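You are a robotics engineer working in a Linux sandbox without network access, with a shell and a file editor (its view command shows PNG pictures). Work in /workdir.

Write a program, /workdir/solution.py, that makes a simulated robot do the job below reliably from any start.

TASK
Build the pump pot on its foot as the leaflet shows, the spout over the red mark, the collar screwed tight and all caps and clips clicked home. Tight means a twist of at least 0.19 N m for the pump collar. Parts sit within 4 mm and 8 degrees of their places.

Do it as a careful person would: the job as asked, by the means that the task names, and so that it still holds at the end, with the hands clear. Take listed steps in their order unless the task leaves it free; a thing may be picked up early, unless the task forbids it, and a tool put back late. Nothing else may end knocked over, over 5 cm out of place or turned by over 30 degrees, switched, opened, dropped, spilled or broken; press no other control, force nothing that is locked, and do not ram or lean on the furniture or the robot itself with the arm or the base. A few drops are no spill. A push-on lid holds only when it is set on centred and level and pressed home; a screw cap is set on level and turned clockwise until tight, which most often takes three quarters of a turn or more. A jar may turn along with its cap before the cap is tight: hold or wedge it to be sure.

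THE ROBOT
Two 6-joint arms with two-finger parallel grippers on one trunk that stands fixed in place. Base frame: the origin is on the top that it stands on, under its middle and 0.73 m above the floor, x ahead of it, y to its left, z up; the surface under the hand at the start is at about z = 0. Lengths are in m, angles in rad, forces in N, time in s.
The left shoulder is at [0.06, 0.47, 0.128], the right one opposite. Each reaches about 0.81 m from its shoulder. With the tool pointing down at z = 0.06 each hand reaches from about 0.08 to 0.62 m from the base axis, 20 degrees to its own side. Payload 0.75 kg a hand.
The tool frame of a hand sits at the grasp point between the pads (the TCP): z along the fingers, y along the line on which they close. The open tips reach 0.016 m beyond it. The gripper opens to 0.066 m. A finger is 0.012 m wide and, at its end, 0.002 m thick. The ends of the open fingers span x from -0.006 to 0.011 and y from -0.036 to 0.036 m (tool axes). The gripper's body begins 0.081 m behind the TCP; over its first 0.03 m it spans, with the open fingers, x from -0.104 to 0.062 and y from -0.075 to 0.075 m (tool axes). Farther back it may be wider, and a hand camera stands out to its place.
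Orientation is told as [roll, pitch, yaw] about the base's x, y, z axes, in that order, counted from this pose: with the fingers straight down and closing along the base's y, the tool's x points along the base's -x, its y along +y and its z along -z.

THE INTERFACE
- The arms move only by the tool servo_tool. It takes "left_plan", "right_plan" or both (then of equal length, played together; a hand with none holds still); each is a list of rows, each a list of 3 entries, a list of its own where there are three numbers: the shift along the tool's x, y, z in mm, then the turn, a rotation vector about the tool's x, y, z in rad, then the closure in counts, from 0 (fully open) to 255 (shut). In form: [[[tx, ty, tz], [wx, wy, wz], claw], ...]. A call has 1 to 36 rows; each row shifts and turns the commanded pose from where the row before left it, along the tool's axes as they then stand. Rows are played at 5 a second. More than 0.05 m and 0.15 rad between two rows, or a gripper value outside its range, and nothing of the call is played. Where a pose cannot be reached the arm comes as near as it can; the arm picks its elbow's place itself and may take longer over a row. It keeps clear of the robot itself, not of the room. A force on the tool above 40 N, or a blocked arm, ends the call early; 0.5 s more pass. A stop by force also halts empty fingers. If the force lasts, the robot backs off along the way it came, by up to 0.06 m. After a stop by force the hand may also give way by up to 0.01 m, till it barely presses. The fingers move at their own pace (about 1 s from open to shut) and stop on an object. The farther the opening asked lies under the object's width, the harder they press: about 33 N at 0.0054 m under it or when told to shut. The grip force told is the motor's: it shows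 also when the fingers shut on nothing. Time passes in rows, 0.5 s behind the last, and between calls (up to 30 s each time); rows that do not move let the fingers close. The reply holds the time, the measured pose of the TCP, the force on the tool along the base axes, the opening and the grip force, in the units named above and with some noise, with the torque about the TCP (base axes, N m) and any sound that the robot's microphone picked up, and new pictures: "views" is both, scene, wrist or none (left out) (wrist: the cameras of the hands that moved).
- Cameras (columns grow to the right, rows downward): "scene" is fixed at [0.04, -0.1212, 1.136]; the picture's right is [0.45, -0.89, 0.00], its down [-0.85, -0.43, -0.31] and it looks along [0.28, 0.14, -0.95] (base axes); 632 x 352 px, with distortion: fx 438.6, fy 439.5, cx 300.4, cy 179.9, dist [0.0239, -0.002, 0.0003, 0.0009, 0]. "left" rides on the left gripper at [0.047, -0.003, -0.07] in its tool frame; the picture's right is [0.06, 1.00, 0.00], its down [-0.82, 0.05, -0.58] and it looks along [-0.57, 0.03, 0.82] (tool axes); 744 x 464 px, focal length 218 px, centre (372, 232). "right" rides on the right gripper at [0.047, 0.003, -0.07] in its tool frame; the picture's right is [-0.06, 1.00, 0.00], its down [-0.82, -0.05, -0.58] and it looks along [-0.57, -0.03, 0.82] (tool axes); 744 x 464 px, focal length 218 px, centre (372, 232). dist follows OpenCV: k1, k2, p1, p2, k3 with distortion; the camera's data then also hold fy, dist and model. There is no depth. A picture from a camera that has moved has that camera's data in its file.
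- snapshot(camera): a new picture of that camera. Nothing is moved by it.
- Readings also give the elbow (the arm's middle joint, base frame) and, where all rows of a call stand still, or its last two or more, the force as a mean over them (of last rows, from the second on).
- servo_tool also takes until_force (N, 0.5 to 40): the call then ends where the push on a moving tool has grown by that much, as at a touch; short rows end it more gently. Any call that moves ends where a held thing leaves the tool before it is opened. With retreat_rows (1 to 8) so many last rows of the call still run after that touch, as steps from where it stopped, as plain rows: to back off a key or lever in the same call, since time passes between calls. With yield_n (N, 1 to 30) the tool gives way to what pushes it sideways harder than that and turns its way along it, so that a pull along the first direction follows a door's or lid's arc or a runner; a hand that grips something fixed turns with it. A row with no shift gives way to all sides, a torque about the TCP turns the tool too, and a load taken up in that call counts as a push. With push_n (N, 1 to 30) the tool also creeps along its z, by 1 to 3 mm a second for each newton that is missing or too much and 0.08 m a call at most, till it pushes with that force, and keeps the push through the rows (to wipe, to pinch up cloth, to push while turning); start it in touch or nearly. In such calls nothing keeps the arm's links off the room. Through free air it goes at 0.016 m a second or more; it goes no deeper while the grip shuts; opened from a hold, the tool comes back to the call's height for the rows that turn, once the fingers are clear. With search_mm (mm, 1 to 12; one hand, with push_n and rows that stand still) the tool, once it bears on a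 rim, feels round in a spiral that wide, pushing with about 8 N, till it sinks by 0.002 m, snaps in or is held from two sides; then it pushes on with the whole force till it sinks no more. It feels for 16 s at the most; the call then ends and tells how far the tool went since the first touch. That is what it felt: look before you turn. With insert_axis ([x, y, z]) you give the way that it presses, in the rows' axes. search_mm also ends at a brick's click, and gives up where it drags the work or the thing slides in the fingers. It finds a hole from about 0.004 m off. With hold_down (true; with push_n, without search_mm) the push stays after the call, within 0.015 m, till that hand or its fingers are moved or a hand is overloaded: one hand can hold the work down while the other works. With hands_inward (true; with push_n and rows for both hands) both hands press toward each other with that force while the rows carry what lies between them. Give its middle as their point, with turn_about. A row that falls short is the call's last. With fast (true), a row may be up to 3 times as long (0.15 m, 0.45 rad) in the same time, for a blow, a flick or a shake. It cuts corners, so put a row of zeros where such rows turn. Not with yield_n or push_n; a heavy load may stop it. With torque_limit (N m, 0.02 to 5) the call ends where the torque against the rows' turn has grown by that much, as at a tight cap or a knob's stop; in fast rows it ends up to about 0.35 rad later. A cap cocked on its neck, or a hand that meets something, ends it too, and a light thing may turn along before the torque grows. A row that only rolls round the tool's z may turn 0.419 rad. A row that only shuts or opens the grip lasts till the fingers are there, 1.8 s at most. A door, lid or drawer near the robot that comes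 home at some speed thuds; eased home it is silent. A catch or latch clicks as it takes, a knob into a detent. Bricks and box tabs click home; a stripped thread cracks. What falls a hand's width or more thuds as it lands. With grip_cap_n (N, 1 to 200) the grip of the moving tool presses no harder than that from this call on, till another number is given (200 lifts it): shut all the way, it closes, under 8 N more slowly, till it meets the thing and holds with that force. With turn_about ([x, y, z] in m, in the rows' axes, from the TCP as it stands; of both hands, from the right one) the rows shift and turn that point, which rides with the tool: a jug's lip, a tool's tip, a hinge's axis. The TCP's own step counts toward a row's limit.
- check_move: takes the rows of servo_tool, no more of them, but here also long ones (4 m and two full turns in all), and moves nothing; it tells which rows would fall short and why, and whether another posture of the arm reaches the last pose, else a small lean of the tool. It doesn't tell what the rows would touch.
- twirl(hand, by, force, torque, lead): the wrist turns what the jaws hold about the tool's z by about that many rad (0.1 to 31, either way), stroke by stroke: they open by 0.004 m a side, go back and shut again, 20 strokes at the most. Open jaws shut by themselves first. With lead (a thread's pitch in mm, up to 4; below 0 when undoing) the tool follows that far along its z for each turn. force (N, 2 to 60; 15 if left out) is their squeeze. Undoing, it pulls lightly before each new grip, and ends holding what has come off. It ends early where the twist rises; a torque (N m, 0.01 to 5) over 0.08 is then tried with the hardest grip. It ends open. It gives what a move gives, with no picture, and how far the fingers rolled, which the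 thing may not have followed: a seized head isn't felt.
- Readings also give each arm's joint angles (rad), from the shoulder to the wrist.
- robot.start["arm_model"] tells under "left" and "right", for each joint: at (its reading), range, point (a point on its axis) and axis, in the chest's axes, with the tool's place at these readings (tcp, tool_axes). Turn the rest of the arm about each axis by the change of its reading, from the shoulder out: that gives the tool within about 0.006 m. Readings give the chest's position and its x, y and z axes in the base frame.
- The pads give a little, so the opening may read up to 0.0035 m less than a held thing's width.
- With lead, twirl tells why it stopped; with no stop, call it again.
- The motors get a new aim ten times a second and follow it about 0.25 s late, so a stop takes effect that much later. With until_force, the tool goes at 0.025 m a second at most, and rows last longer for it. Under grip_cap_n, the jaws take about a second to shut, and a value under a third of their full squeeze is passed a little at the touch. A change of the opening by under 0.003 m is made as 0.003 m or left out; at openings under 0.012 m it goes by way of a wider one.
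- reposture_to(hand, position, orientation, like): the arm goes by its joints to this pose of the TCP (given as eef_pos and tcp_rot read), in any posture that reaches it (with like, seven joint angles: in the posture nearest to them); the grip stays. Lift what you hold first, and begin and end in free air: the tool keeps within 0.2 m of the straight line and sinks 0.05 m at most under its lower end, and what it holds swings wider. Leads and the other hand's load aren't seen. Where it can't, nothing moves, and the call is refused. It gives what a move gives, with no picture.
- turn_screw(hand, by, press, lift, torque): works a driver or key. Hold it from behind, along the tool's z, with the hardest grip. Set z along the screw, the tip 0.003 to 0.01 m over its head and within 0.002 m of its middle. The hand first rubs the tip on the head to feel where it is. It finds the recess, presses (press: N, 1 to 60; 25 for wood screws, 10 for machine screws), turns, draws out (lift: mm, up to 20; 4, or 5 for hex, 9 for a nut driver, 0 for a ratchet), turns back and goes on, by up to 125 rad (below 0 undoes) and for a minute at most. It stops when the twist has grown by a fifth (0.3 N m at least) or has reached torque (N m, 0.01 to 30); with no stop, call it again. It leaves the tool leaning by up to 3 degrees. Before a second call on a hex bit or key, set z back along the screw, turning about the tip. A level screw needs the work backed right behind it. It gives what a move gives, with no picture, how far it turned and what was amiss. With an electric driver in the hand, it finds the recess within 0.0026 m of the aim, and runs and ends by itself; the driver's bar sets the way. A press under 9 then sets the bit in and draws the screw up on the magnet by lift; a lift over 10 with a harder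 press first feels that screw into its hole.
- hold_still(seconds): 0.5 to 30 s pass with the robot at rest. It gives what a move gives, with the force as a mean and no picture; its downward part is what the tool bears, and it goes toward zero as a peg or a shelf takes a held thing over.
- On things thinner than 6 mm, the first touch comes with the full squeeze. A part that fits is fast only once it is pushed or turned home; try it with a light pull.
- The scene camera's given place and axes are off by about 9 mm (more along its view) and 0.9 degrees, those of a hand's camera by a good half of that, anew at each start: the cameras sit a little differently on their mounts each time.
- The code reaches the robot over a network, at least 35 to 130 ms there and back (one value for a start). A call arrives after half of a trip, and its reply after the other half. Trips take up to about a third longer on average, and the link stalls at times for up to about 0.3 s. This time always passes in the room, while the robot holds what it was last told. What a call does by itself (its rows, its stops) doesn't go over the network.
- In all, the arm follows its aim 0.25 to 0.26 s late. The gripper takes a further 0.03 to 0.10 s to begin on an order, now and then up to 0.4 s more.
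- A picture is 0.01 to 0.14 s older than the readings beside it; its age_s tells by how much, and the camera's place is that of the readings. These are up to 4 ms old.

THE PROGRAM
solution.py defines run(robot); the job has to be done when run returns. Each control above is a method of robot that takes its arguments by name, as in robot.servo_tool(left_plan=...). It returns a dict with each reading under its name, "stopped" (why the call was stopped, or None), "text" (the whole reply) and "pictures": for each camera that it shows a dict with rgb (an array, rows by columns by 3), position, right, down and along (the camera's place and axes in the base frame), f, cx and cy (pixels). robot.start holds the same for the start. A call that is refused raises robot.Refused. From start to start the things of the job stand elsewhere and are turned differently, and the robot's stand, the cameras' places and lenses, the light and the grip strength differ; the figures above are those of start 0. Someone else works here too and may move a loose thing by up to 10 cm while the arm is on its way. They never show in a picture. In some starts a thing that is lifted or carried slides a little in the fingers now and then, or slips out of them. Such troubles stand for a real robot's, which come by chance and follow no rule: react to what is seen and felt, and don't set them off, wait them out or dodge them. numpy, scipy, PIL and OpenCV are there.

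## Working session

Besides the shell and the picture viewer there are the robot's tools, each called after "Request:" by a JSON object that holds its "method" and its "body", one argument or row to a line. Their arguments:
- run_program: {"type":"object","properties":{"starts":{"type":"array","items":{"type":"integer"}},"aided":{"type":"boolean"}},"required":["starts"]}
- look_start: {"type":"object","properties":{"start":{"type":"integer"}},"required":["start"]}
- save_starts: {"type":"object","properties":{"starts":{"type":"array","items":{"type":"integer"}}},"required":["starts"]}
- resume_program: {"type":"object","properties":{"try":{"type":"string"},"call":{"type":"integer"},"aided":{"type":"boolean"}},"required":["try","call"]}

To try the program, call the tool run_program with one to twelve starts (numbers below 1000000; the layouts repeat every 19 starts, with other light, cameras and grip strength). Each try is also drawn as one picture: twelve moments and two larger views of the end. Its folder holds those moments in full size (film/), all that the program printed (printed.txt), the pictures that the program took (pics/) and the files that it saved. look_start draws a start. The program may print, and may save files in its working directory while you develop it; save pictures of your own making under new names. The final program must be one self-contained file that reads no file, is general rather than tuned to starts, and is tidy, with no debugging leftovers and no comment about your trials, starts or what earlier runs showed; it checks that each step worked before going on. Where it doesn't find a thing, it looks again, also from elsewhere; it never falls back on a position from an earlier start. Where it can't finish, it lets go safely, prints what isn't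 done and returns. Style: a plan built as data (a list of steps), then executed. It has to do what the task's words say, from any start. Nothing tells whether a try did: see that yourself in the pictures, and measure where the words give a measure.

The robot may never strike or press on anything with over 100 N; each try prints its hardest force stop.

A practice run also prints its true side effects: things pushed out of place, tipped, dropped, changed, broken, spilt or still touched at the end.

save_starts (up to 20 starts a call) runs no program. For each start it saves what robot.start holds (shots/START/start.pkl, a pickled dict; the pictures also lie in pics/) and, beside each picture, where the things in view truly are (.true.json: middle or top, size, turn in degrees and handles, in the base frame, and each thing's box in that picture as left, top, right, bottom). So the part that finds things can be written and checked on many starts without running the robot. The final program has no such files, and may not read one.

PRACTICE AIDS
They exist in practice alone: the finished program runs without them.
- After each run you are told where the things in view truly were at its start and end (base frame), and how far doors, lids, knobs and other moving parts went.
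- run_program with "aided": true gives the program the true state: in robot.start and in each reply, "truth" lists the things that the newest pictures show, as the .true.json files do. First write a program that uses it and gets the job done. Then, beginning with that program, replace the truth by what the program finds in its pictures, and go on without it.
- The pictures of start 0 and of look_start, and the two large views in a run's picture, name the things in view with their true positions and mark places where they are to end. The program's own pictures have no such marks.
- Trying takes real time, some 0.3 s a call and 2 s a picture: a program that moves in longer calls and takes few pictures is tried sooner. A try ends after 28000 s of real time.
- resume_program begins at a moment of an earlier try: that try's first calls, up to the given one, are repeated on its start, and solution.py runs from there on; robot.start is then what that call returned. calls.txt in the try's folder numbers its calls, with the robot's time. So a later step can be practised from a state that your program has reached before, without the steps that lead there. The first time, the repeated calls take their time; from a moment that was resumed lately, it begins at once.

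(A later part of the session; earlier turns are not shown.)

Request:
{"method": "run_program", "body": {
  "starts": [95,96,97,99,100,103,105,107,109,110,111,113],
  "aided": true
}}

```text
start 95: the program ran to its end; ended at 2108 s after 1535 calls; force stops 1, the hardest at 43 N; side effects: none; picture: runs/041_start95/film.png
truly, at the start (base frame, m): turntable foot middle [0.263, 0.023, 0.016], turned -89.0 degrees; ball ring middle [0.125, 0.324, 0.004], turned 134.0 degrees; bottom pan middle [0.254, 0.353, 0.014], turned -90.0 degrees; liner seat middle [0.114, 0.044, 0.012], turned -155.0 degrees; wide glass liner middle [0.387, 0.287, 0.067], turned -78.0 degrees; trim band middle [0.219, 0.516, 0.008], turned -18.0 degrees; neck seal middle [0.149, -0.074, 0.004], turned -174.0 degrees; riser tube middle [0.458, -0.214, 0.015], turned 38.0 degrees; pump bellows middle [0.277, -0.085, 0.014], turned 172.0 degrees; pump spring middle [0.312, -0.395, 0.014], turned -89.0 degrees; push plate middle [0.153, -0.173, 0.014], turned -179.0 degrees; pivot cap middle [0.288, 0.161, 0.008], turned 64.0 degrees; steel jacket middle [0.4, 0.467, 0.054], turned -97.0 degrees; pot shoulder middle [0.255, -0.194, 0.041], turned -88.0 degrees; pouring spout middle [0.269, 0.231, 0.007], turned -138.0 degrees; pump collar middle [0.262, -0.328, 0.011], turned -74.0 degrees
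truly, at the end (base frame, m): turntable foot middle [0.262, 0.022, 0.016], turned -89.0 degrees; bottom pan middle [0.267, 0.022, 0.03], turned 150.0 degrees; trim band middle [0.267, 0.022, 0.052], turned 153.0 degrees; riser tube middle [0.268, 0.023, 0.119], turned 109.0 degrees; pump bellows middle [0.267, 0.023, 0.2], turned 99.0 degrees; steel jacket middle [0.267, 0.022, 0.085], turned 115.0 degrees; pot shoulder middle [0.267, 0.022, 0.181], turned -88.0 degrees; pouring spout middle [0.21, 0.02, 0.174], turned -89.0 degrees; pump collar middle [0.267, 0.022, 0.223], turned 169.0 degrees; press cap middle [0.267, 0.023, 0.243], turned 2.0 degrees; carrying handle middle [0.267, 0.022, 0.228], turned -88.0 degrees; cracked liner middle [0.318, -0.63, 0.069], turned -90.0 degrees; bottom cup middle [0.258, -0.77, 0.155], turned -90.0 degrees; lidless vacuum jug middle [0.348, 0.767, 0.121], turned -172.0 degrees; taped badge box middle [0.623, -0.42, 0.035], turned -96.0 degrees; one-cup jug middle [0.258, -0.791, 0.072], turned -90.0 degrees
fit steel jacket: the left arm was stopped: stopped in row 17 (left hand): the force on the tool passed its limit at 43 N (the readings are from after the stop); the commanded pose is now the measured one
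fit spout: something near the spout has been moved
fit spout: the spout is not where it was
BUILT owed 0

start 96: the program ran to its end; ended at 2209 s after 1637 calls; force stops 0; side effects: none; picture: runs/041_start96/film.png
truly, at the start (base frame, m): turntable foot middle [0.312, 0.067, 0.016], turned -81.0 degrees; ball ring middle [0.159, 0.042, 0.004], turned 76.0 degrees; bottom pan middle [0.147, 0.313, 0.014], turned 157.0 degrees; liner seat middle [0.18, 0.169, 0.012], turned -67.0 degrees; wide glass liner middle [0.363, 0.23, 0.067], turned 179.0 degrees; trim band middle [0.22, 0.516, 0.008], turned 157.0 degrees; neck seal middle [0.166, -0.097, 0.004], turned -69.0 degrees; riser tube middle [0.48, -0.088, 0.017], turned -19.0 degrees; pump bellows middle [0.413, -0.241, 0.014], turned 139.0 degrees; pump spring middle [0.368, -0.056, 0.014], turned 47.0 degrees; push plate middle [0.32, -0.233, 0.014], turned -126.0 degrees; pivot cap middle [0.287, 0.368, 0.008], turned -79.0 degrees; steel jacket middle [0.409, 0.377, 0.054], turned 125.0 degrees; pot shoulder middle [0.229, -0.375, 0.041], turned 137.0 degrees; pouring spout middle [0.07, -0.072, 0.007], turned 136.0 degrees; pump collar middle [0.253, -0.111, 0.011], turned -92.0 degrees
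truly, at the end (base frame, m): turntable foot middle [0.313, 0.068, 0.016], turned -80.0 degrees; bottom pan middle [0.319, 0.069, 0.03], turned -102.0 degrees; trim band middle [0.319, 0.068, 0.052], turned 19.0 degrees; steel jacket middle [0.319, 0.069, 0.085], turned -121.0 degrees; pot shoulder middle [0.319, 0.069, 0.181], turned 101.0 degrees; pouring spout middle [0.375, 0.08, 0.174], turned 101.0 degrees; pump collar middle [0.319, 0.069, 0.223], turned 115.0 degrees; press cap middle [0.319, 0.069, 0.243], turned -133.0 degrees; carrying handle middle [0.319, 0.069, 0.228], turned 101.0 degrees; cracked liner middle [0.368, -0.63, 0.069], turned -90.0 degrees; bottom cup middle [0.308, -0.77, 0.155], turned -90.0 degrees; lidless vacuum jug middle [0.398, 0.767, 0.121], turned -172.0 degrees; one-cup jug middle [0.308, -0.791, 0.072], turned -90.0 degrees; leaflet middle [0.567, -0.82, 0.243], turned -90.0 degrees; taped badge box middle [0.673, -0.42, 0.035], turned -96.0 degrees; taped gasket set box middle [0.678, 0.52, 0.035], turned -87.0 degrees
fit spring: something near the spring has been moved
fit spring: the right arm cannot reach that far
align handle: the spout does not stay over the red mark
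BUILT owed 0

start 97: the program ran to its end; ended at 1991 s after 1490 calls; force stops 0; side effects: none; picture: runs/041_start97/film.png
truly, at the start (base frame, m): turntable foot middle [0.253, 0.091, 0.016], turned -14.0 degrees; ball ring middle [0.096, 0.085, 0.004], turned -63.0 degrees; bottom pan middle [0.222, 0.259, 0.014], turned -98.0 degrees; liner seat middle [0.032, 0.206, 0.012], turned 31.0 degrees; wide glass liner middle [0.381, 0.257, 0.067], turned -98.0 degrees; trim band middle [0.254, 0.464, 0.008], turned -134.0 degrees; neck seal middle [0.463, -0.249, 0.004], turned -78.0 degrees; riser tube middle [0.177, -0.102, 0.015], turned -110.0 degrees; pump bellows middle [0.302, -0.107, 0.014], turned 80.0 degrees; pump spring middle [0.474, -0.144, 0.014], turned -83.0 degrees; push plate middle [0.25, -0.431, 0.014], turned 167.0 degrees; pivot cap middle [0.342, -0.186, 0.008], turned -104.0 degrees; steel jacket middle [0.457, 0.411, 0.054], turned 66.0 degrees; pot shoulder middle [0.24, -0.255, 0.041], turned 169.0 degrees; pouring spout middle [0.075, -0.252, 0.007], turned -42.0 degrees; pump collar middle [0.372, -0.345, 0.011], turned 158.0 degrees
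truly, at the end (base frame, m): turntable foot middle [0.254, 0.092, 0.016], turned -14.0 degrees; bottom pan middle [0.257, 0.099, 0.03], turned -156.0 degrees; trim band middle [0.257, 0.098, 0.052], turned -120.0 degrees; steel jacket middle [0.257, 0.099, 0.085], turned 9.0 degrees; pot shoulder middle [0.257, 0.099, 0.181], turned -13.0 degrees; pouring spout middle [0.244, 0.043, 0.174], turned -14.0 degrees; pump collar middle [0.257, 0.099, 0.223], turned -93.0 degrees; press cap middle [0.257, 0.098, 0.243], turned -145.0 degrees; carrying handle middle [0.257, 0.099, 0.228], turned -13.0 degrees; lidless vacuum jug middle [0.348, 0.717, 0.121], turned -172.0 degrees; cracked liner middle [0.318, -0.68, 0.069], turned -90.0 degrees; taped badge box middle [0.623, -0.47, 0.035], turned -96.0 degrees; bottom cup middle [0.258, -0.82, 0.155], turned -90.0 degrees; taped gasket set box middle [0.628, 0.47, 0.035], turned -87.0 degrees; taped washer box middle [0.633, -0.32, 0.035], turned -88.0 degrees; taped rivet box middle [0.633, 0.32, 0.035], turned -94.0 degrees
fit glass liner: something near the glass liner has been moved
BUILT owed 0

start 99: the program ran to its end; ended at 1815 s after 1397 calls; force stops 0; side effects: none; picture: runs/041_start99/film.png
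truly, at the start (base frame, m): turntable foot middle [0.306, 0.064, 0.016], turned -171.0 degrees; ball ring middle [0.27, 0.192, 0.004], turned -87.0 degrees; bottom pan middle [0.096, 0.285, 0.014], turned -43.0 degrees; liner seat middle [0.493, 0.198, 0.012], turned -4.0 degrees; wide glass liner middle [0.469, 0.305, 0.067], turned 161.0 degrees; trim band middle [0.28, 0.495, 0.008], turned -92.0 degrees; neck seal middle [0.525, -0.314, 0.004], turned -39.0 degrees; riser tube middle [0.52, -0.195, 0.015], turned 101.0 degrees; pump bellows middle [0.365, -0.227, 0.014], turned -162.0 degrees; pump spring middle [0.278, -0.293, 0.014], turned -44.0 degrees; push plate middle [0.421, -0.412, 0.014], turned -93.0 degrees; pivot cap middle [0.302, 0.303, 0.008], turned 48.0 degrees; steel jacket middle [0.46, 0.48, 0.054], turned -97.0 degrees; pot shoulder middle [0.301, -0.105, 0.041], turned -94.0 degrees; pouring spout middle [0.36, 0.225, 0.007], turned 112.0 degrees; pump collar middle [0.22, -0.223, 0.011], turned -78.0 degrees
truly, at the end (base frame, m): turntable foot middle [0.308, 0.064, 0.016], turned -172.0 degrees; bottom pan middle [0.309, 0.058, 0.03], turned 54.0 degrees; trim band middle [0.309, 0.058, 0.052], turned -56.0 degrees; steel jacket middle [0.309, 0.058, 0.085], turned -15.0 degrees; pot shoulder middle [0.309, 0.058, 0.181], turned -171.0 degrees; pouring spout middle [0.301, 0.115, 0.174], turned -171.0 degrees; pump collar middle [0.309, 0.058, 0.223], turned 35.0 degrees; press cap middle [0.309, 0.059, 0.243], turned -124.0 degrees; carrying handle middle [0.309, 0.058, 0.228], turned 8.0 degrees; cracked liner middle [0.368, -0.63, 0.069], turned -90.0 degrees; bottom cup middle [0.308, -0.77, 0.155], turned -90.0 degrees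; lidless vacuum jug middle [0.398, 0.767, 0.121], turned -172.0 degrees; one-cup jug middle [0.308, -0.791, 0.072], turned -90.0 degrees; taped gasket set box middle [0.678, 0.52, 0.035], turned -87.0 degrees; taped badge box middle [0.673, -0.42, 0.035], turned -96.0 degrees; leaflet middle [0.567, -0.82, 0.243], turned -90.0 degrees
BUILT owed 0

start 100: the program ran to its end; ended at 1926 s after 1447 calls; force stops 0; side effects: none; picture: runs/041_start100/film.png
truly, at the start (base frame, m): turntable foot middle [0.309, 0.025, 0.016], turned -92.0 degrees; ball ring middle [0.22, 0.17, 0.004], turned 3.0 degrees; bottom pan middle [0.169, 0.311, 0.014], turned 89.0 degrees; liner seat middle [0.4, 0.352, 0.012], turned -81.0 degrees; wide glass liner middle [0.421, 0.222, 0.067], turned 96.0 degrees; trim band middle [0.234, 0.492, 0.008], turned -71.0 degrees; neck seal middle [0.149, 0.064, 0.004], turned -104.0 degrees; riser tube middle [0.118, -0.217, 0.015], turned 143.0 degrees; pump bellows middle [0.237, -0.371, 0.014], turned 59.0 degrees; pump spring middle [0.319, -0.3, 0.014], turned 126.0 degrees; push plate middle [0.132, -0.088, 0.014], turned -39.0 degrees; pivot cap middle [0.362, -0.087, 0.008], turned -172.0 degrees; steel jacket middle [0.506, 0.464, 0.054], turned 4.0 degrees; pot shoulder middle [0.242, -0.197, 0.041], turned -89.0 degrees; pouring spout middle [0.553, -0.21, 0.007], turned -149.0 degrees; pump collar middle [0.401, -0.472, 0.011], turned -65.0 degrees
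truly, at the end (base frame, m): turntable foot middle [0.311, 0.024, 0.016], turned -92.0 degrees; bottom pan middle [0.317, 0.024, 0.03], turned -6.0 degrees; trim band middle [0.316, 0.025, 0.052], turned 0.0 degrees; steel jacket middle [0.317, 0.024, 0.085], turned -110.0 degrees; pot shoulder middle [0.317, 0.024, 0.181], turned -94.0 degrees; pouring spout middle [0.26, 0.028, 0.174], turned -93.0 degrees; pump collar middle [0.317, 0.024, 0.223], turned 80.0 degrees; press cap middle [0.317, 0.024, 0.243], turned -137.0 degrees; carrying handle middle [0.317, 0.024, 0.228], turned -94.0 degrees; cracked liner middle [0.368, -0.63, 0.069], turned -90.0 degrees; bottom cup middle [0.308, -0.77, 0.155], turned -90.0 degrees; lidless vacuum jug middle [0.398, 0.767, 0.121], turned -172.0 degrees; one-cup jug middle [0.308, -0.791, 0.072], turned -90.0 degrees; taped badge box middle [0.673, -0.42, 0.035], turned -96.0 degrees; taped gasket set box middle [0.678, 0.52, 0.035], turned -87.0 degrees; leaflet middle [0.567, -0.82, 0.243], turned -90.0 degrees
fit trim band: the trim band does not sit in its place
BUILT owed 0

start 103: the program ran to its end; ended at 1526 s after 1040 calls; force stops 0; side effects: none; picture: runs/041_start103/film.png
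truly, at the start (base frame, m): turntable foot middle [0.349, -0.029, 0.016], turned -1.0 degrees; ball ring middle [0.204, 0.101, 0.004], turned -93.0 degrees; bottom pan middle [0.221, 0.222, 0.014], turned -98.0 degrees; liner seat middle [0.4, 0.093, 0.012], turned -89.0 degrees; wide glass liner middle [0.439, 0.211, 0.067], turned -81.0 degrees; trim band middle [0.247, 0.42, 0.008], turned -77.0 degrees; neck seal middle [0.128, 0.01, 0.004], turned -81.0 degrees; riser tube middle [0.472, -0.215, 0.014], turned 108.0 degrees; pump bellows middle [0.587, -0.343, 0.014], turned -119.0 degrees; pump spring middle [0.548, -0.482, 0.014], turned 163.0 degrees; push plate middle [0.208, -0.077, 0.014], turned -45.0 degrees; pivot cap middle [0.243, 0.008, 0.008], turned 139.0 degrees; steel jacket middle [0.442, 0.367, 0.054], turned -170.0 degrees; pot shoulder middle [0.126, -0.256, 0.041], turned -3.0 degrees; pouring spout middle [0.261, -0.406, 0.007], turned -144.0 degrees; pump collar middle [0.306, -0.289, 0.011], turned 57.0 degrees
truly, at the end (base frame, m): turntable foot middle [0.378, -0.002, 0.016], turned -16.0 degrees; bottom pan middle [0.379, 0.004, 0.03], turned 151.0 degrees; wide glass liner middle [0.379, 0.004, 0.105], turned -136.0 degrees; trim band middle [0.378, 0.002, 0.146], turned 54.0 degrees; neck seal middle [0.128, 0.01, 0.004], turned -81.0 degrees; riser tube middle [0.472, -0.215, 0.014], turned 108.0 degrees; pump bellows middle [0.587, -0.343, 0.014], turned -119.0 degrees; pump spring middle [0.548, -0.482, 0.014], turned 163.0 degrees; push plate middle [0.225, -0.006, 0.014], turned -49.0 degrees; steel jacket middle [0.379, 0.004, 0.085], turned 83.0 degrees; pot shoulder middle [0.126, -0.256, 0.041], turned -3.0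 degrees; pouring spout middle [0.261, -0.406, 0.007], turned -144.0 degrees; pump collar middle [0.306, -0.289, 0.011], turned 57.0 degrees; press cap middle [0.448, -0.335, 0.007], turned -97.0 degrees; carrying handle middle [0.499, 0.006, 0.072], turned -100.0 degrees; lidless vacuum jug middle [0.398, 0.667, 0.121], turned -172.0 degrees
fit trim band: the trim band does not sit in its place
fit trim band: the left hand is empty
fit trim band: the trim band is nowhere to be seen
fit trim band: the trim band is nowhere to be seen
fit trim band: the trim band is nowhere to be seen
fit trim band: the trim band is nowhere to be seen
fit trim band: the trim band is nowhere to be seen
fit trim band: the trim band is nowhere to be seen
fit trim band: the trim band is nowhere to be seen
GAVE UP 8 fit trim band

start 105: the program ran to its end; ended at 1900 s after 1472 calls; force stops 0; side effects: none; picture: runs/041_start105/film.png
truly, at the start (base frame, m): turntable foot middle [0.316, 0.006, 0.016], turned -88.0 degrees; ball ring middle [0.13, -0.043, 0.004], turned 58.0 degrees; bottom pan middle [0.293, 0.26, 0.014], turned -90.0 degrees; liner seat middle [0.31, 0.127, 0.012], turned -47.0 degrees; wide glass liner middle [0.447, 0.231, 0.067], turned -120.0 degrees; trim band middle [0.285, 0.422, 0.008], turned -105.0 degrees; neck seal middle [0.125, -0.341, 0.004], turned 124.0 degrees; riser tube middle [0.146, -0.058, 0.017], turned 59.0 degrees; pump bellows middle [0.458, -0.393, 0.014], turned 107.0 degrees; pump spring middle [0.518, -0.29, 0.014], turned 5.0 degrees; push plate middle [0.363, -0.113, 0.014], turned -113.0 degrees; pivot cap middle [0.145, 0.293, 0.008], turned -84.0 degrees; steel jacket middle [0.457, 0.386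, 0.054], turned -97.0 degrees; pot shoulder middle [0.3, -0.245, 0.041], turned -101.0 degrees; pouring spout middle [0.239, 0.13, 0.007], turned -47.0 degrees; pump collar middle [0.145, -0.193, 0.011], turned 92.0 degrees
truly, at the end (base frame, m): turntable foot middle [0.318, 0.007, 0.016], turned -89.0 degrees; bottom pan middle [0.324, 0.007, 0.03], turned -164.0 degrees; wide glass liner middle [0.324, 0.007, 0.105], turned -150.0 degrees; trim band middle [0.325, 0.008, 0.052], turned 94.0 degrees; riser tube middle [0.324, 0.007, 0.119], turned 126.0 degrees; steel jacket middle [0.324, 0.007, 0.085], turned 178.0 degrees; pot shoulder middle [0.324, 0.007, 0.181], turned -90.0 degrees; pouring spout middle [0.267, 0.007, 0.174], turned -89.0 degrees; pump collar middle [0.324, 0.007, 0.223], turned -26.0 degrees; press cap middle [0.324, 0.007, 0.243], turned 134.0 degrees; carrying handle middle [0.324, 0.007, 0.228], turned -90.0 degrees; cracked liner middle [0.368, -0.68, 0.069], turned -90.0 degrees; lidless vacuum jug middle [0.398, 0.717, 0.121], turned -172.0 degrees; bottom cup middle [0.308, -0.82, 0.155], turned -90.0 degrees; screw-in jug base middle [0.166, 0.71, 0.014], turned 120.0 degrees; taped badge box middle [0.673, -0.47, 0.035], turned -96.0 degrees
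fit neck seal: the neck seal does not sit in its place
BUILT owed 0

start 107: the program ran to its end; ended at 1637 s after 1403 calls; force stops 0; side effects: none; picture: runs/041_start107/film.png
truly, at the start (base frame, m): turntable foot middle [0.331, 0.076, 0.016], turned -174.0 degrees; ball ring middle [0.29, 0.2, 0.004], turned 106.0 degrees; bottom pan middle [0.196, 0.317, 0.014], turned -176.0 degrees; liner seat middle [0.404, 0.2, 0.012], turned -104.0 degrees; wide glass liner middle [0.447, 0.304, 0.067], turned 84.0 degrees; trim band middle [0.282, 0.488, 0.008], turned -139.0 degrees; neck seal middle [0.334, -0.104, 0.004], turned 91.0 degrees; riser tube middle [0.344, -0.023, 0.014], turned -79.0 degrees; pump bellows middle [0.08, -0.28, 0.014], turned 173.0 degrees; push plate middle [0.53, -0.207, 0.014], turned 37.0 degrees; steel jacket middle [0.461, 0.478, 0.054], turned 83.0 degrees; pot shoulder middle [0.3, -0.23, 0.041], turned -165.0 degrees; pouring spout middle [0.202, 0.135, 0.007], turned 88.0 degrees; pump collar middle [0.431, -0.244, 0.011], turned -98.0 degrees; press cap middle [0.325, -0.359, 0.007], turned -51.0 degrees; carrying handle middle [0.502, 0.13, 0.072], turned -91.0 degrees
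truly, at the end (base frame, m): turntable foot middle [0.33, 0.074, 0.016], turned -174.0 degrees; bottom pan middle [0.33, 0.068, 0.03], turned 86.0 degrees; trim band middle [0.329, 0.068, 0.052], turned 63.0 degrees; riser tube middle [0.33, 0.069, 0.119], turned 53.0 degrees; steel jacket middle [0.33, 0.068, 0.085], turned 56.0 degrees; pot shoulder middle [0.33, 0.068, 0.181], turned -174.0 degrees; pouring spout middle [0.324, 0.125, 0.174], turned -173.0 degrees; pump collar middle [0.33, 0.068, 0.223], turned -15.0 degrees; press cap middle [0.33, 0.069, 0.243], turned -119.0 degrees; carrying handle middle [0.33, 0.068, 0.228], turned 6.0 degrees; cracked liner middle [0.368, -0.63, 0.069], turned -90.0 degrees; bottom cup middle [0.308, -0.77, 0.155], turned -90.0 degrees; lidless vacuum jug middle [0.398, 0.767, 0.121], turned -172.0 degrees; one-cup jug middle [0.308, -0.791, 0.072], turned -90.0 degrees; taped badge box middle [0.673, -0.42, 0.035], turned -96.0 degrees; leaflet middle [0.567, -0.82, 0.243], turned -90.0 degrees
BUILT owed 0

start 109: the program ran to its end; ended at 2836 s after 2182 calls; force stops 0; side effects: pp spring on the floor; picture: runs/041_start109/film.png
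truly, at the start (base frame, m): turntable foot middle [0.324, 0.069, 0.016], turned -83.0 degrees; ball ring middle [0.095, 0.191, 0.004], turned 130.0 degrees; bottom pan middle [0.286, 0.313, 0.014], turned -90.0 degrees; liner seat middle [0.284, 0.196, 0.012], turned -35.0 degrees; wide glass liner middle [0.47, 0.298, 0.067], turned -85.0 degrees; trim band middle [0.262, 0.502, 0.008], turned -25.0 degrees; neck seal middle [0.134, -0.018, 0.004], turned -55.0 degrees; riser tube middle [0.489, -0.055, 0.014], turned 111.0 degrees; pump bellows middle [0.319, -0.418, 0.014], turned 86.0 degrees; pump spring middle [0.324, -0.362, 0.014], turned -156.0 degrees; push plate middle [0.561, -0.209, 0.014], turned 11.0 degrees; pivot cap middle [0.214, 0.093, 0.008], turned 38.0 degrees; steel jacket middle [0.505, 0.469, 0.054], turned 156.0 degrees; pot shoulder middle [0.136, -0.186, 0.041], turned 1.0 degrees; pouring spout middle [0.418, -0.063, 0.01], turned -87.0 degrees; pump collar middle [0.396, -0.194, 0.011], turned -78.0 degrees
truly, at the end (base frame, m): turntable foot middle [0.325, 0.07, 0.016], turned -83.0 degrees; bottom pan middle [0.332, 0.071, 0.03], turned -172.0 degrees; trim band middle [0.332, 0.071, 0.052], turned 161.0 degrees; steel jacket middle [0.332, 0.071, 0.085], turned 58.0 degrees; pot shoulder middle [0.332, 0.071, 0.181], turned -89.0 degrees; pouring spout middle [0.275, 0.07, 0.173], turned -90.0 degrees; pump collar middle [0.332, 0.071, 0.223], turned -16.0 degrees; press cap middle [0.332, 0.07, 0.241], turned -30.0 degrees; carrying handle middle [0.496, 0.427, 0.007], turned 30.0 degrees; cracked liner middle [0.368, -0.63, 0.069], turned -90.0 degrees; bottom cup middle [0.308, -0.77, 0.155], turned -90.0 degrees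; lidless vacuum jug middle [0.398, 0.767, 0.121], turned -172.0 degrees; one-cup jug middle [0.308, -0.791, 0.072], turned -90.0 degrees; leaflet middle [0.567, -0.82, 0.243], turned -90.0 degrees; taped gasket set box middle [0.678, 0.52, 0.035], turned -87.0 degrees; taped badge box middle [0.673, -0.42, 0.035], turned -96.0 degrees
fit push plate: the push plate is not where it was
fit push plate: the push plate does not go into its place
fit handle: the left hand is empty
fit handle: the handle is nowhere to be seen
fit handle: the handle is nowhere to be seen
fit handle: the handle is nowhere to be seen
fit handle: the handle is nowhere to be seen
fit handle: the handle is nowhere to be seen
fit handle: the handle is nowhere to be seen
fit handle: the handle is nowhere to be seen
fit handle: the handle is nowhere to be seen
GAVE UP 21 fit handle

start 110: the program ran to its end; ended at 1777 s after 1258 calls; force stops 2, the hardest at 40 N; side effects: pp spout is still touched; picture: runs/041_start110/film.png
truly, at the start (base frame, m): turntable foot middle [0.278, -0.044, 0.016], turned 90.0 degrees; ball ring middle [0.27, 0.104, 0.004], turned -156.0 degrees; bottom pan middle [0.289, 0.235, 0.014], turned -89.0 degrees; liner seat middle [0.12, 0.241, 0.012], turned -122.0 degrees; wide glass liner middle [0.433, 0.214, 0.067], turned -2.0 degrees; trim band middle [0.256, 0.39, 0.008], turned 85.0 degrees; neck seal middle [0.134, -0.049, 0.004], turned 46.0 degrees; riser tube middle [0.388, 0.09, 0.015], turned 75.0 degrees; pump bellows middle [0.22, -0.391, 0.014], turned 96.0 degrees; pump spring middle [0.294, -0.367, 0.014], turned -126.0 degrees; push plate middle [0.205, -0.303, 0.014], turned 54.0 degrees; pivot cap middle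 [0.366, -0.146, 0.008], turned -11.0 degrees; steel jacket middle [0.463, 0.348, 0.054], turned -108.0 degrees; pot shoulder middle [0.331, -0.262, 0.041], turned -94.0 degrees; pouring spout middle [0.13, -0.361, 0.007], turned -16.0 degrees; pump collar middle [0.485, -0.268, 0.011], turned 0.0 degrees
truly, at the end (base frame, m): turntable foot middle [0.304, -0.078, 0.016], turned 89.0 degrees; ball ring middle [0.298, -0.079, 0.012], turned -155.0 degrees; bottom pan middle [0.134, -0.124, 0.058], turned 11.0 degrees; trim band middle [0.13, -0.102, 0.058], turned 12.0 degrees; pump bellows middle [0.22, -0.391, 0.014], turned 96.0 degrees; pump spring middle [0.294, -0.367, 0.014], turned -126.0 degrees; push plate middle [0.205, -0.303, 0.014], turned 54.0 degrees; steel jacket middle [0.124, -0.07, 0.058], turned -169.0 degrees; pot shoulder middle [0.106, 0.025, 0.058], turned 11.0 degrees; pouring spout middle [0.133, -0.035, 0.121], turned 141.0 degrees; pump collar middle [0.485, -0.268, 0.011], turned 0.0 degrees; press cap middle [0.455, -0.352, 0.007], turned 163.0 degrees; carrying handle middle [0.472, -0.049, 0.072], turned -75.0 degrees; lidless vacuum jug middle [0.398, 0.667, 0.121], turned -172.0 degrees; handle rest middle [0.472, -0.049, 0.018], turned -75.0 degrees; tube stand middle [0.448, -0.175, 0.035], turned 90.0 degrees
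fit spout: the right arm was stopped: stopped in row 15 (right hand): the force on the tool passed its limit at 40 N (the readings are from after the stop); the commanded pose is now the measured one
fit spout: the foot is nowhere to be seen
fit spout: the foot is nowhere to be seen
fit spout: the foot is nowhere to be seen
fit spout: the foot is nowhere to be seen
fit spout: the foot is nowhere to be seen
fit spout: the foot is nowhere to be seen
fit spout: the foot is nowhere to be seen
fit spout: the foot is nowhere to be seen
GAVE UP 13 fit spout

start 111: the program ran to its end; ended at 1780 s after 1328 calls; force stops 0; side effects: none; picture: runs/041_start111/film.png
truly, at the start (base frame, m): turntable foot middle [0.298, 0.02, 0.016], turned 169.0 degrees; ball ring middle [0.154, 0.065, 0.004], turned 102.0 degrees; bottom pan middle [0.099, 0.201, 0.014], turned 94.0 degrees; liner seat middle [0.211, 0.163, 0.012], turned -178.0 degrees; wide glass liner middle [0.389, 0.255, 0.067], turned 142.0 degrees; trim band middle [0.206, 0.488, 0.008], turned -98.0 degrees; neck seal middle [0.142, -0.024, 0.004], turned -125.0 degrees; riser tube middle [0.54, -0.203, 0.015], turned -73.0 degrees; pump bellows middle [0.295, -0.42, 0.014], turned 60.0 degrees; push plate middle [0.509, -0.315, 0.014], turned 46.0 degrees; pivot cap middle [0.297, 0.373, 0.008], turned 11.0 degrees; steel jacket middle [0.505, 0.508, 0.054], turned 65.0 degrees; pot shoulder middle [0.227, -0.18, 0.041], turned 86.0 degrees; pouring spout middle [0.404, -0.22, 0.007], turned -132.0 degrees; pump collar middle [0.42, -0.423, 0.011], turned 132.0 degrees; press cap middle [0.109, -0.211, 0.007], turned -174.0 degrees
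truly, at the end (base frame, m): turntable foot middle [0.298, 0.02, 0.016], turned 169.0 degrees; bottom pan middle [0.297, 0.013, 0.03], turned -144.0 degrees; trim band middle [0.297, 0.012, 0.052], turned 69.0 degrees; steel jacket middle [0.297, 0.013, 0.085], turned 109.0 degrees; pot shoulder middle [0.297, 0.013, 0.181], turned 167.0 degrees; pouring spout middle [0.31, 0.068, 0.174], turned 168.0 degrees; pump collar middle [0.297, 0.013, 0.223], turned 119.0 degrees; press cap middle [0.297, 0.012, 0.243], turned -35.0 degrees; carrying handle middle [0.297, 0.013, 0.228], turned -13.0 degrees; cracked liner middle [0.368, -0.63, 0.069], turned -90.0 degrees; bottom cup middle [0.308, -0.77, 0.155], turned -90.0 degrees; lidless vacuum jug middle [0.398, 0.767, 0.121], turned -172.0 degrees; one-cup jug middle [0.308, -0.791, 0.072], turned -90.0 degrees; leaflet middle [0.567, -0.82, 0.243], turned -90.0 degrees; taped gasket set box middle [0.678, 0.52, 0.035], turned -87.0 degrees; taped badge box middle [0.673, -0.42, 0.035], turned -96.0 degrees
BUILT owed 0

start 113: the program ran to its end; ended at 2014 s after 1477 calls; force stops 0; side effects: none; picture: runs/041_start113/film.png
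truly, at the start (base frame, m): turntable foot middle [0.294, -0.033, 0.016], turned -102.0 degrees; ball ring middle [0.143, 0.182, 0.004], turned 4.0 degrees; bottom pan middle [0.469, 0.099, 0.014], turned -179.0 degrees; liner seat middle [0.324, 0.118, 0.012], turned 42.0 degrees; wide glass liner middle [0.453, 0.222, 0.067], turned -91.0 degrees; trim band middle [0.222, 0.419, 0.008], turned 143.0 degrees; neck seal middle [0.137, -0.07, 0.004], turned -117.0 degrees; riser tube middle [0.216, -0.231, 0.015], turned -56.0 degrees; pump bellows middle [0.215, -0.409, 0.014], turned -85.0 degrees; pump spring middle [0.407, -0.419, 0.014], turned 135.0 degrees; push plate middle [0.52, -0.402, 0.014], turned -147.0 degrees; pivot cap middle [0.323, -0.202, 0.008], turned -106.0 degrees; steel jacket middle [0.451, 0.394, 0.054], turned -122.0 degrees; pot shoulder middle [0.082, -0.279, 0.041], turned 66.0 degrees; pouring spout middle [0.366, -0.285, 0.007], turned -38.0 degrees; pump collar middle [0.285, -0.522, 0.011], turned -70.0 degrees
truly, at the end (base frame, m): turntable foot middle [0.295, -0.032, 0.016], turned -102.0 degrees; bottom pan middle [0.302, -0.034, 0.03], turned 149.0 degrees; trim band middle [0.301, -0.035, 0.052], turned -109.0 degrees; steel jacket middle [0.302, -0.034, 0.085], turned 54.0 degrees; pot shoulder middle [0.301, -0.034, 0.181], turned -104.0 degrees; pouring spout middle [0.246, -0.02, 0.174], turned -103.0 degrees; pump collar middle [0.301, -0.034, 0.223], turned -145.0 degrees; press cap middle [0.301, -0.034, 0.243], turned -105.0 degrees; carrying handle middle [0.301, -0.034, 0.228], turned -104.0 degrees; lidless vacuum jug middle [0.398, 0.667, 0.121], turned -172.0 degrees; cracked liner middle [0.368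, -0.73, 0.069], turned -90.0 degrees; screw-in jug base middle [0.166, 0.66, 0.014], turned 120.0 degrees; tube stand middle [0.448, -0.175, 0.035], turned 90.0 degrees; taped badge box middle [0.673, -0.52, 0.035], turned -96.0 degrees; bottom cup middle [0.308, -0.87, 0.155], turned -90.0 degrees; taped gasket set box middle [0.678, 0.42, 0.035], turned -87.0 degrees
fit ball ring: the ball ring is not where it was
fit bottom pan: the left hand is empty
BUILT owed 0
```

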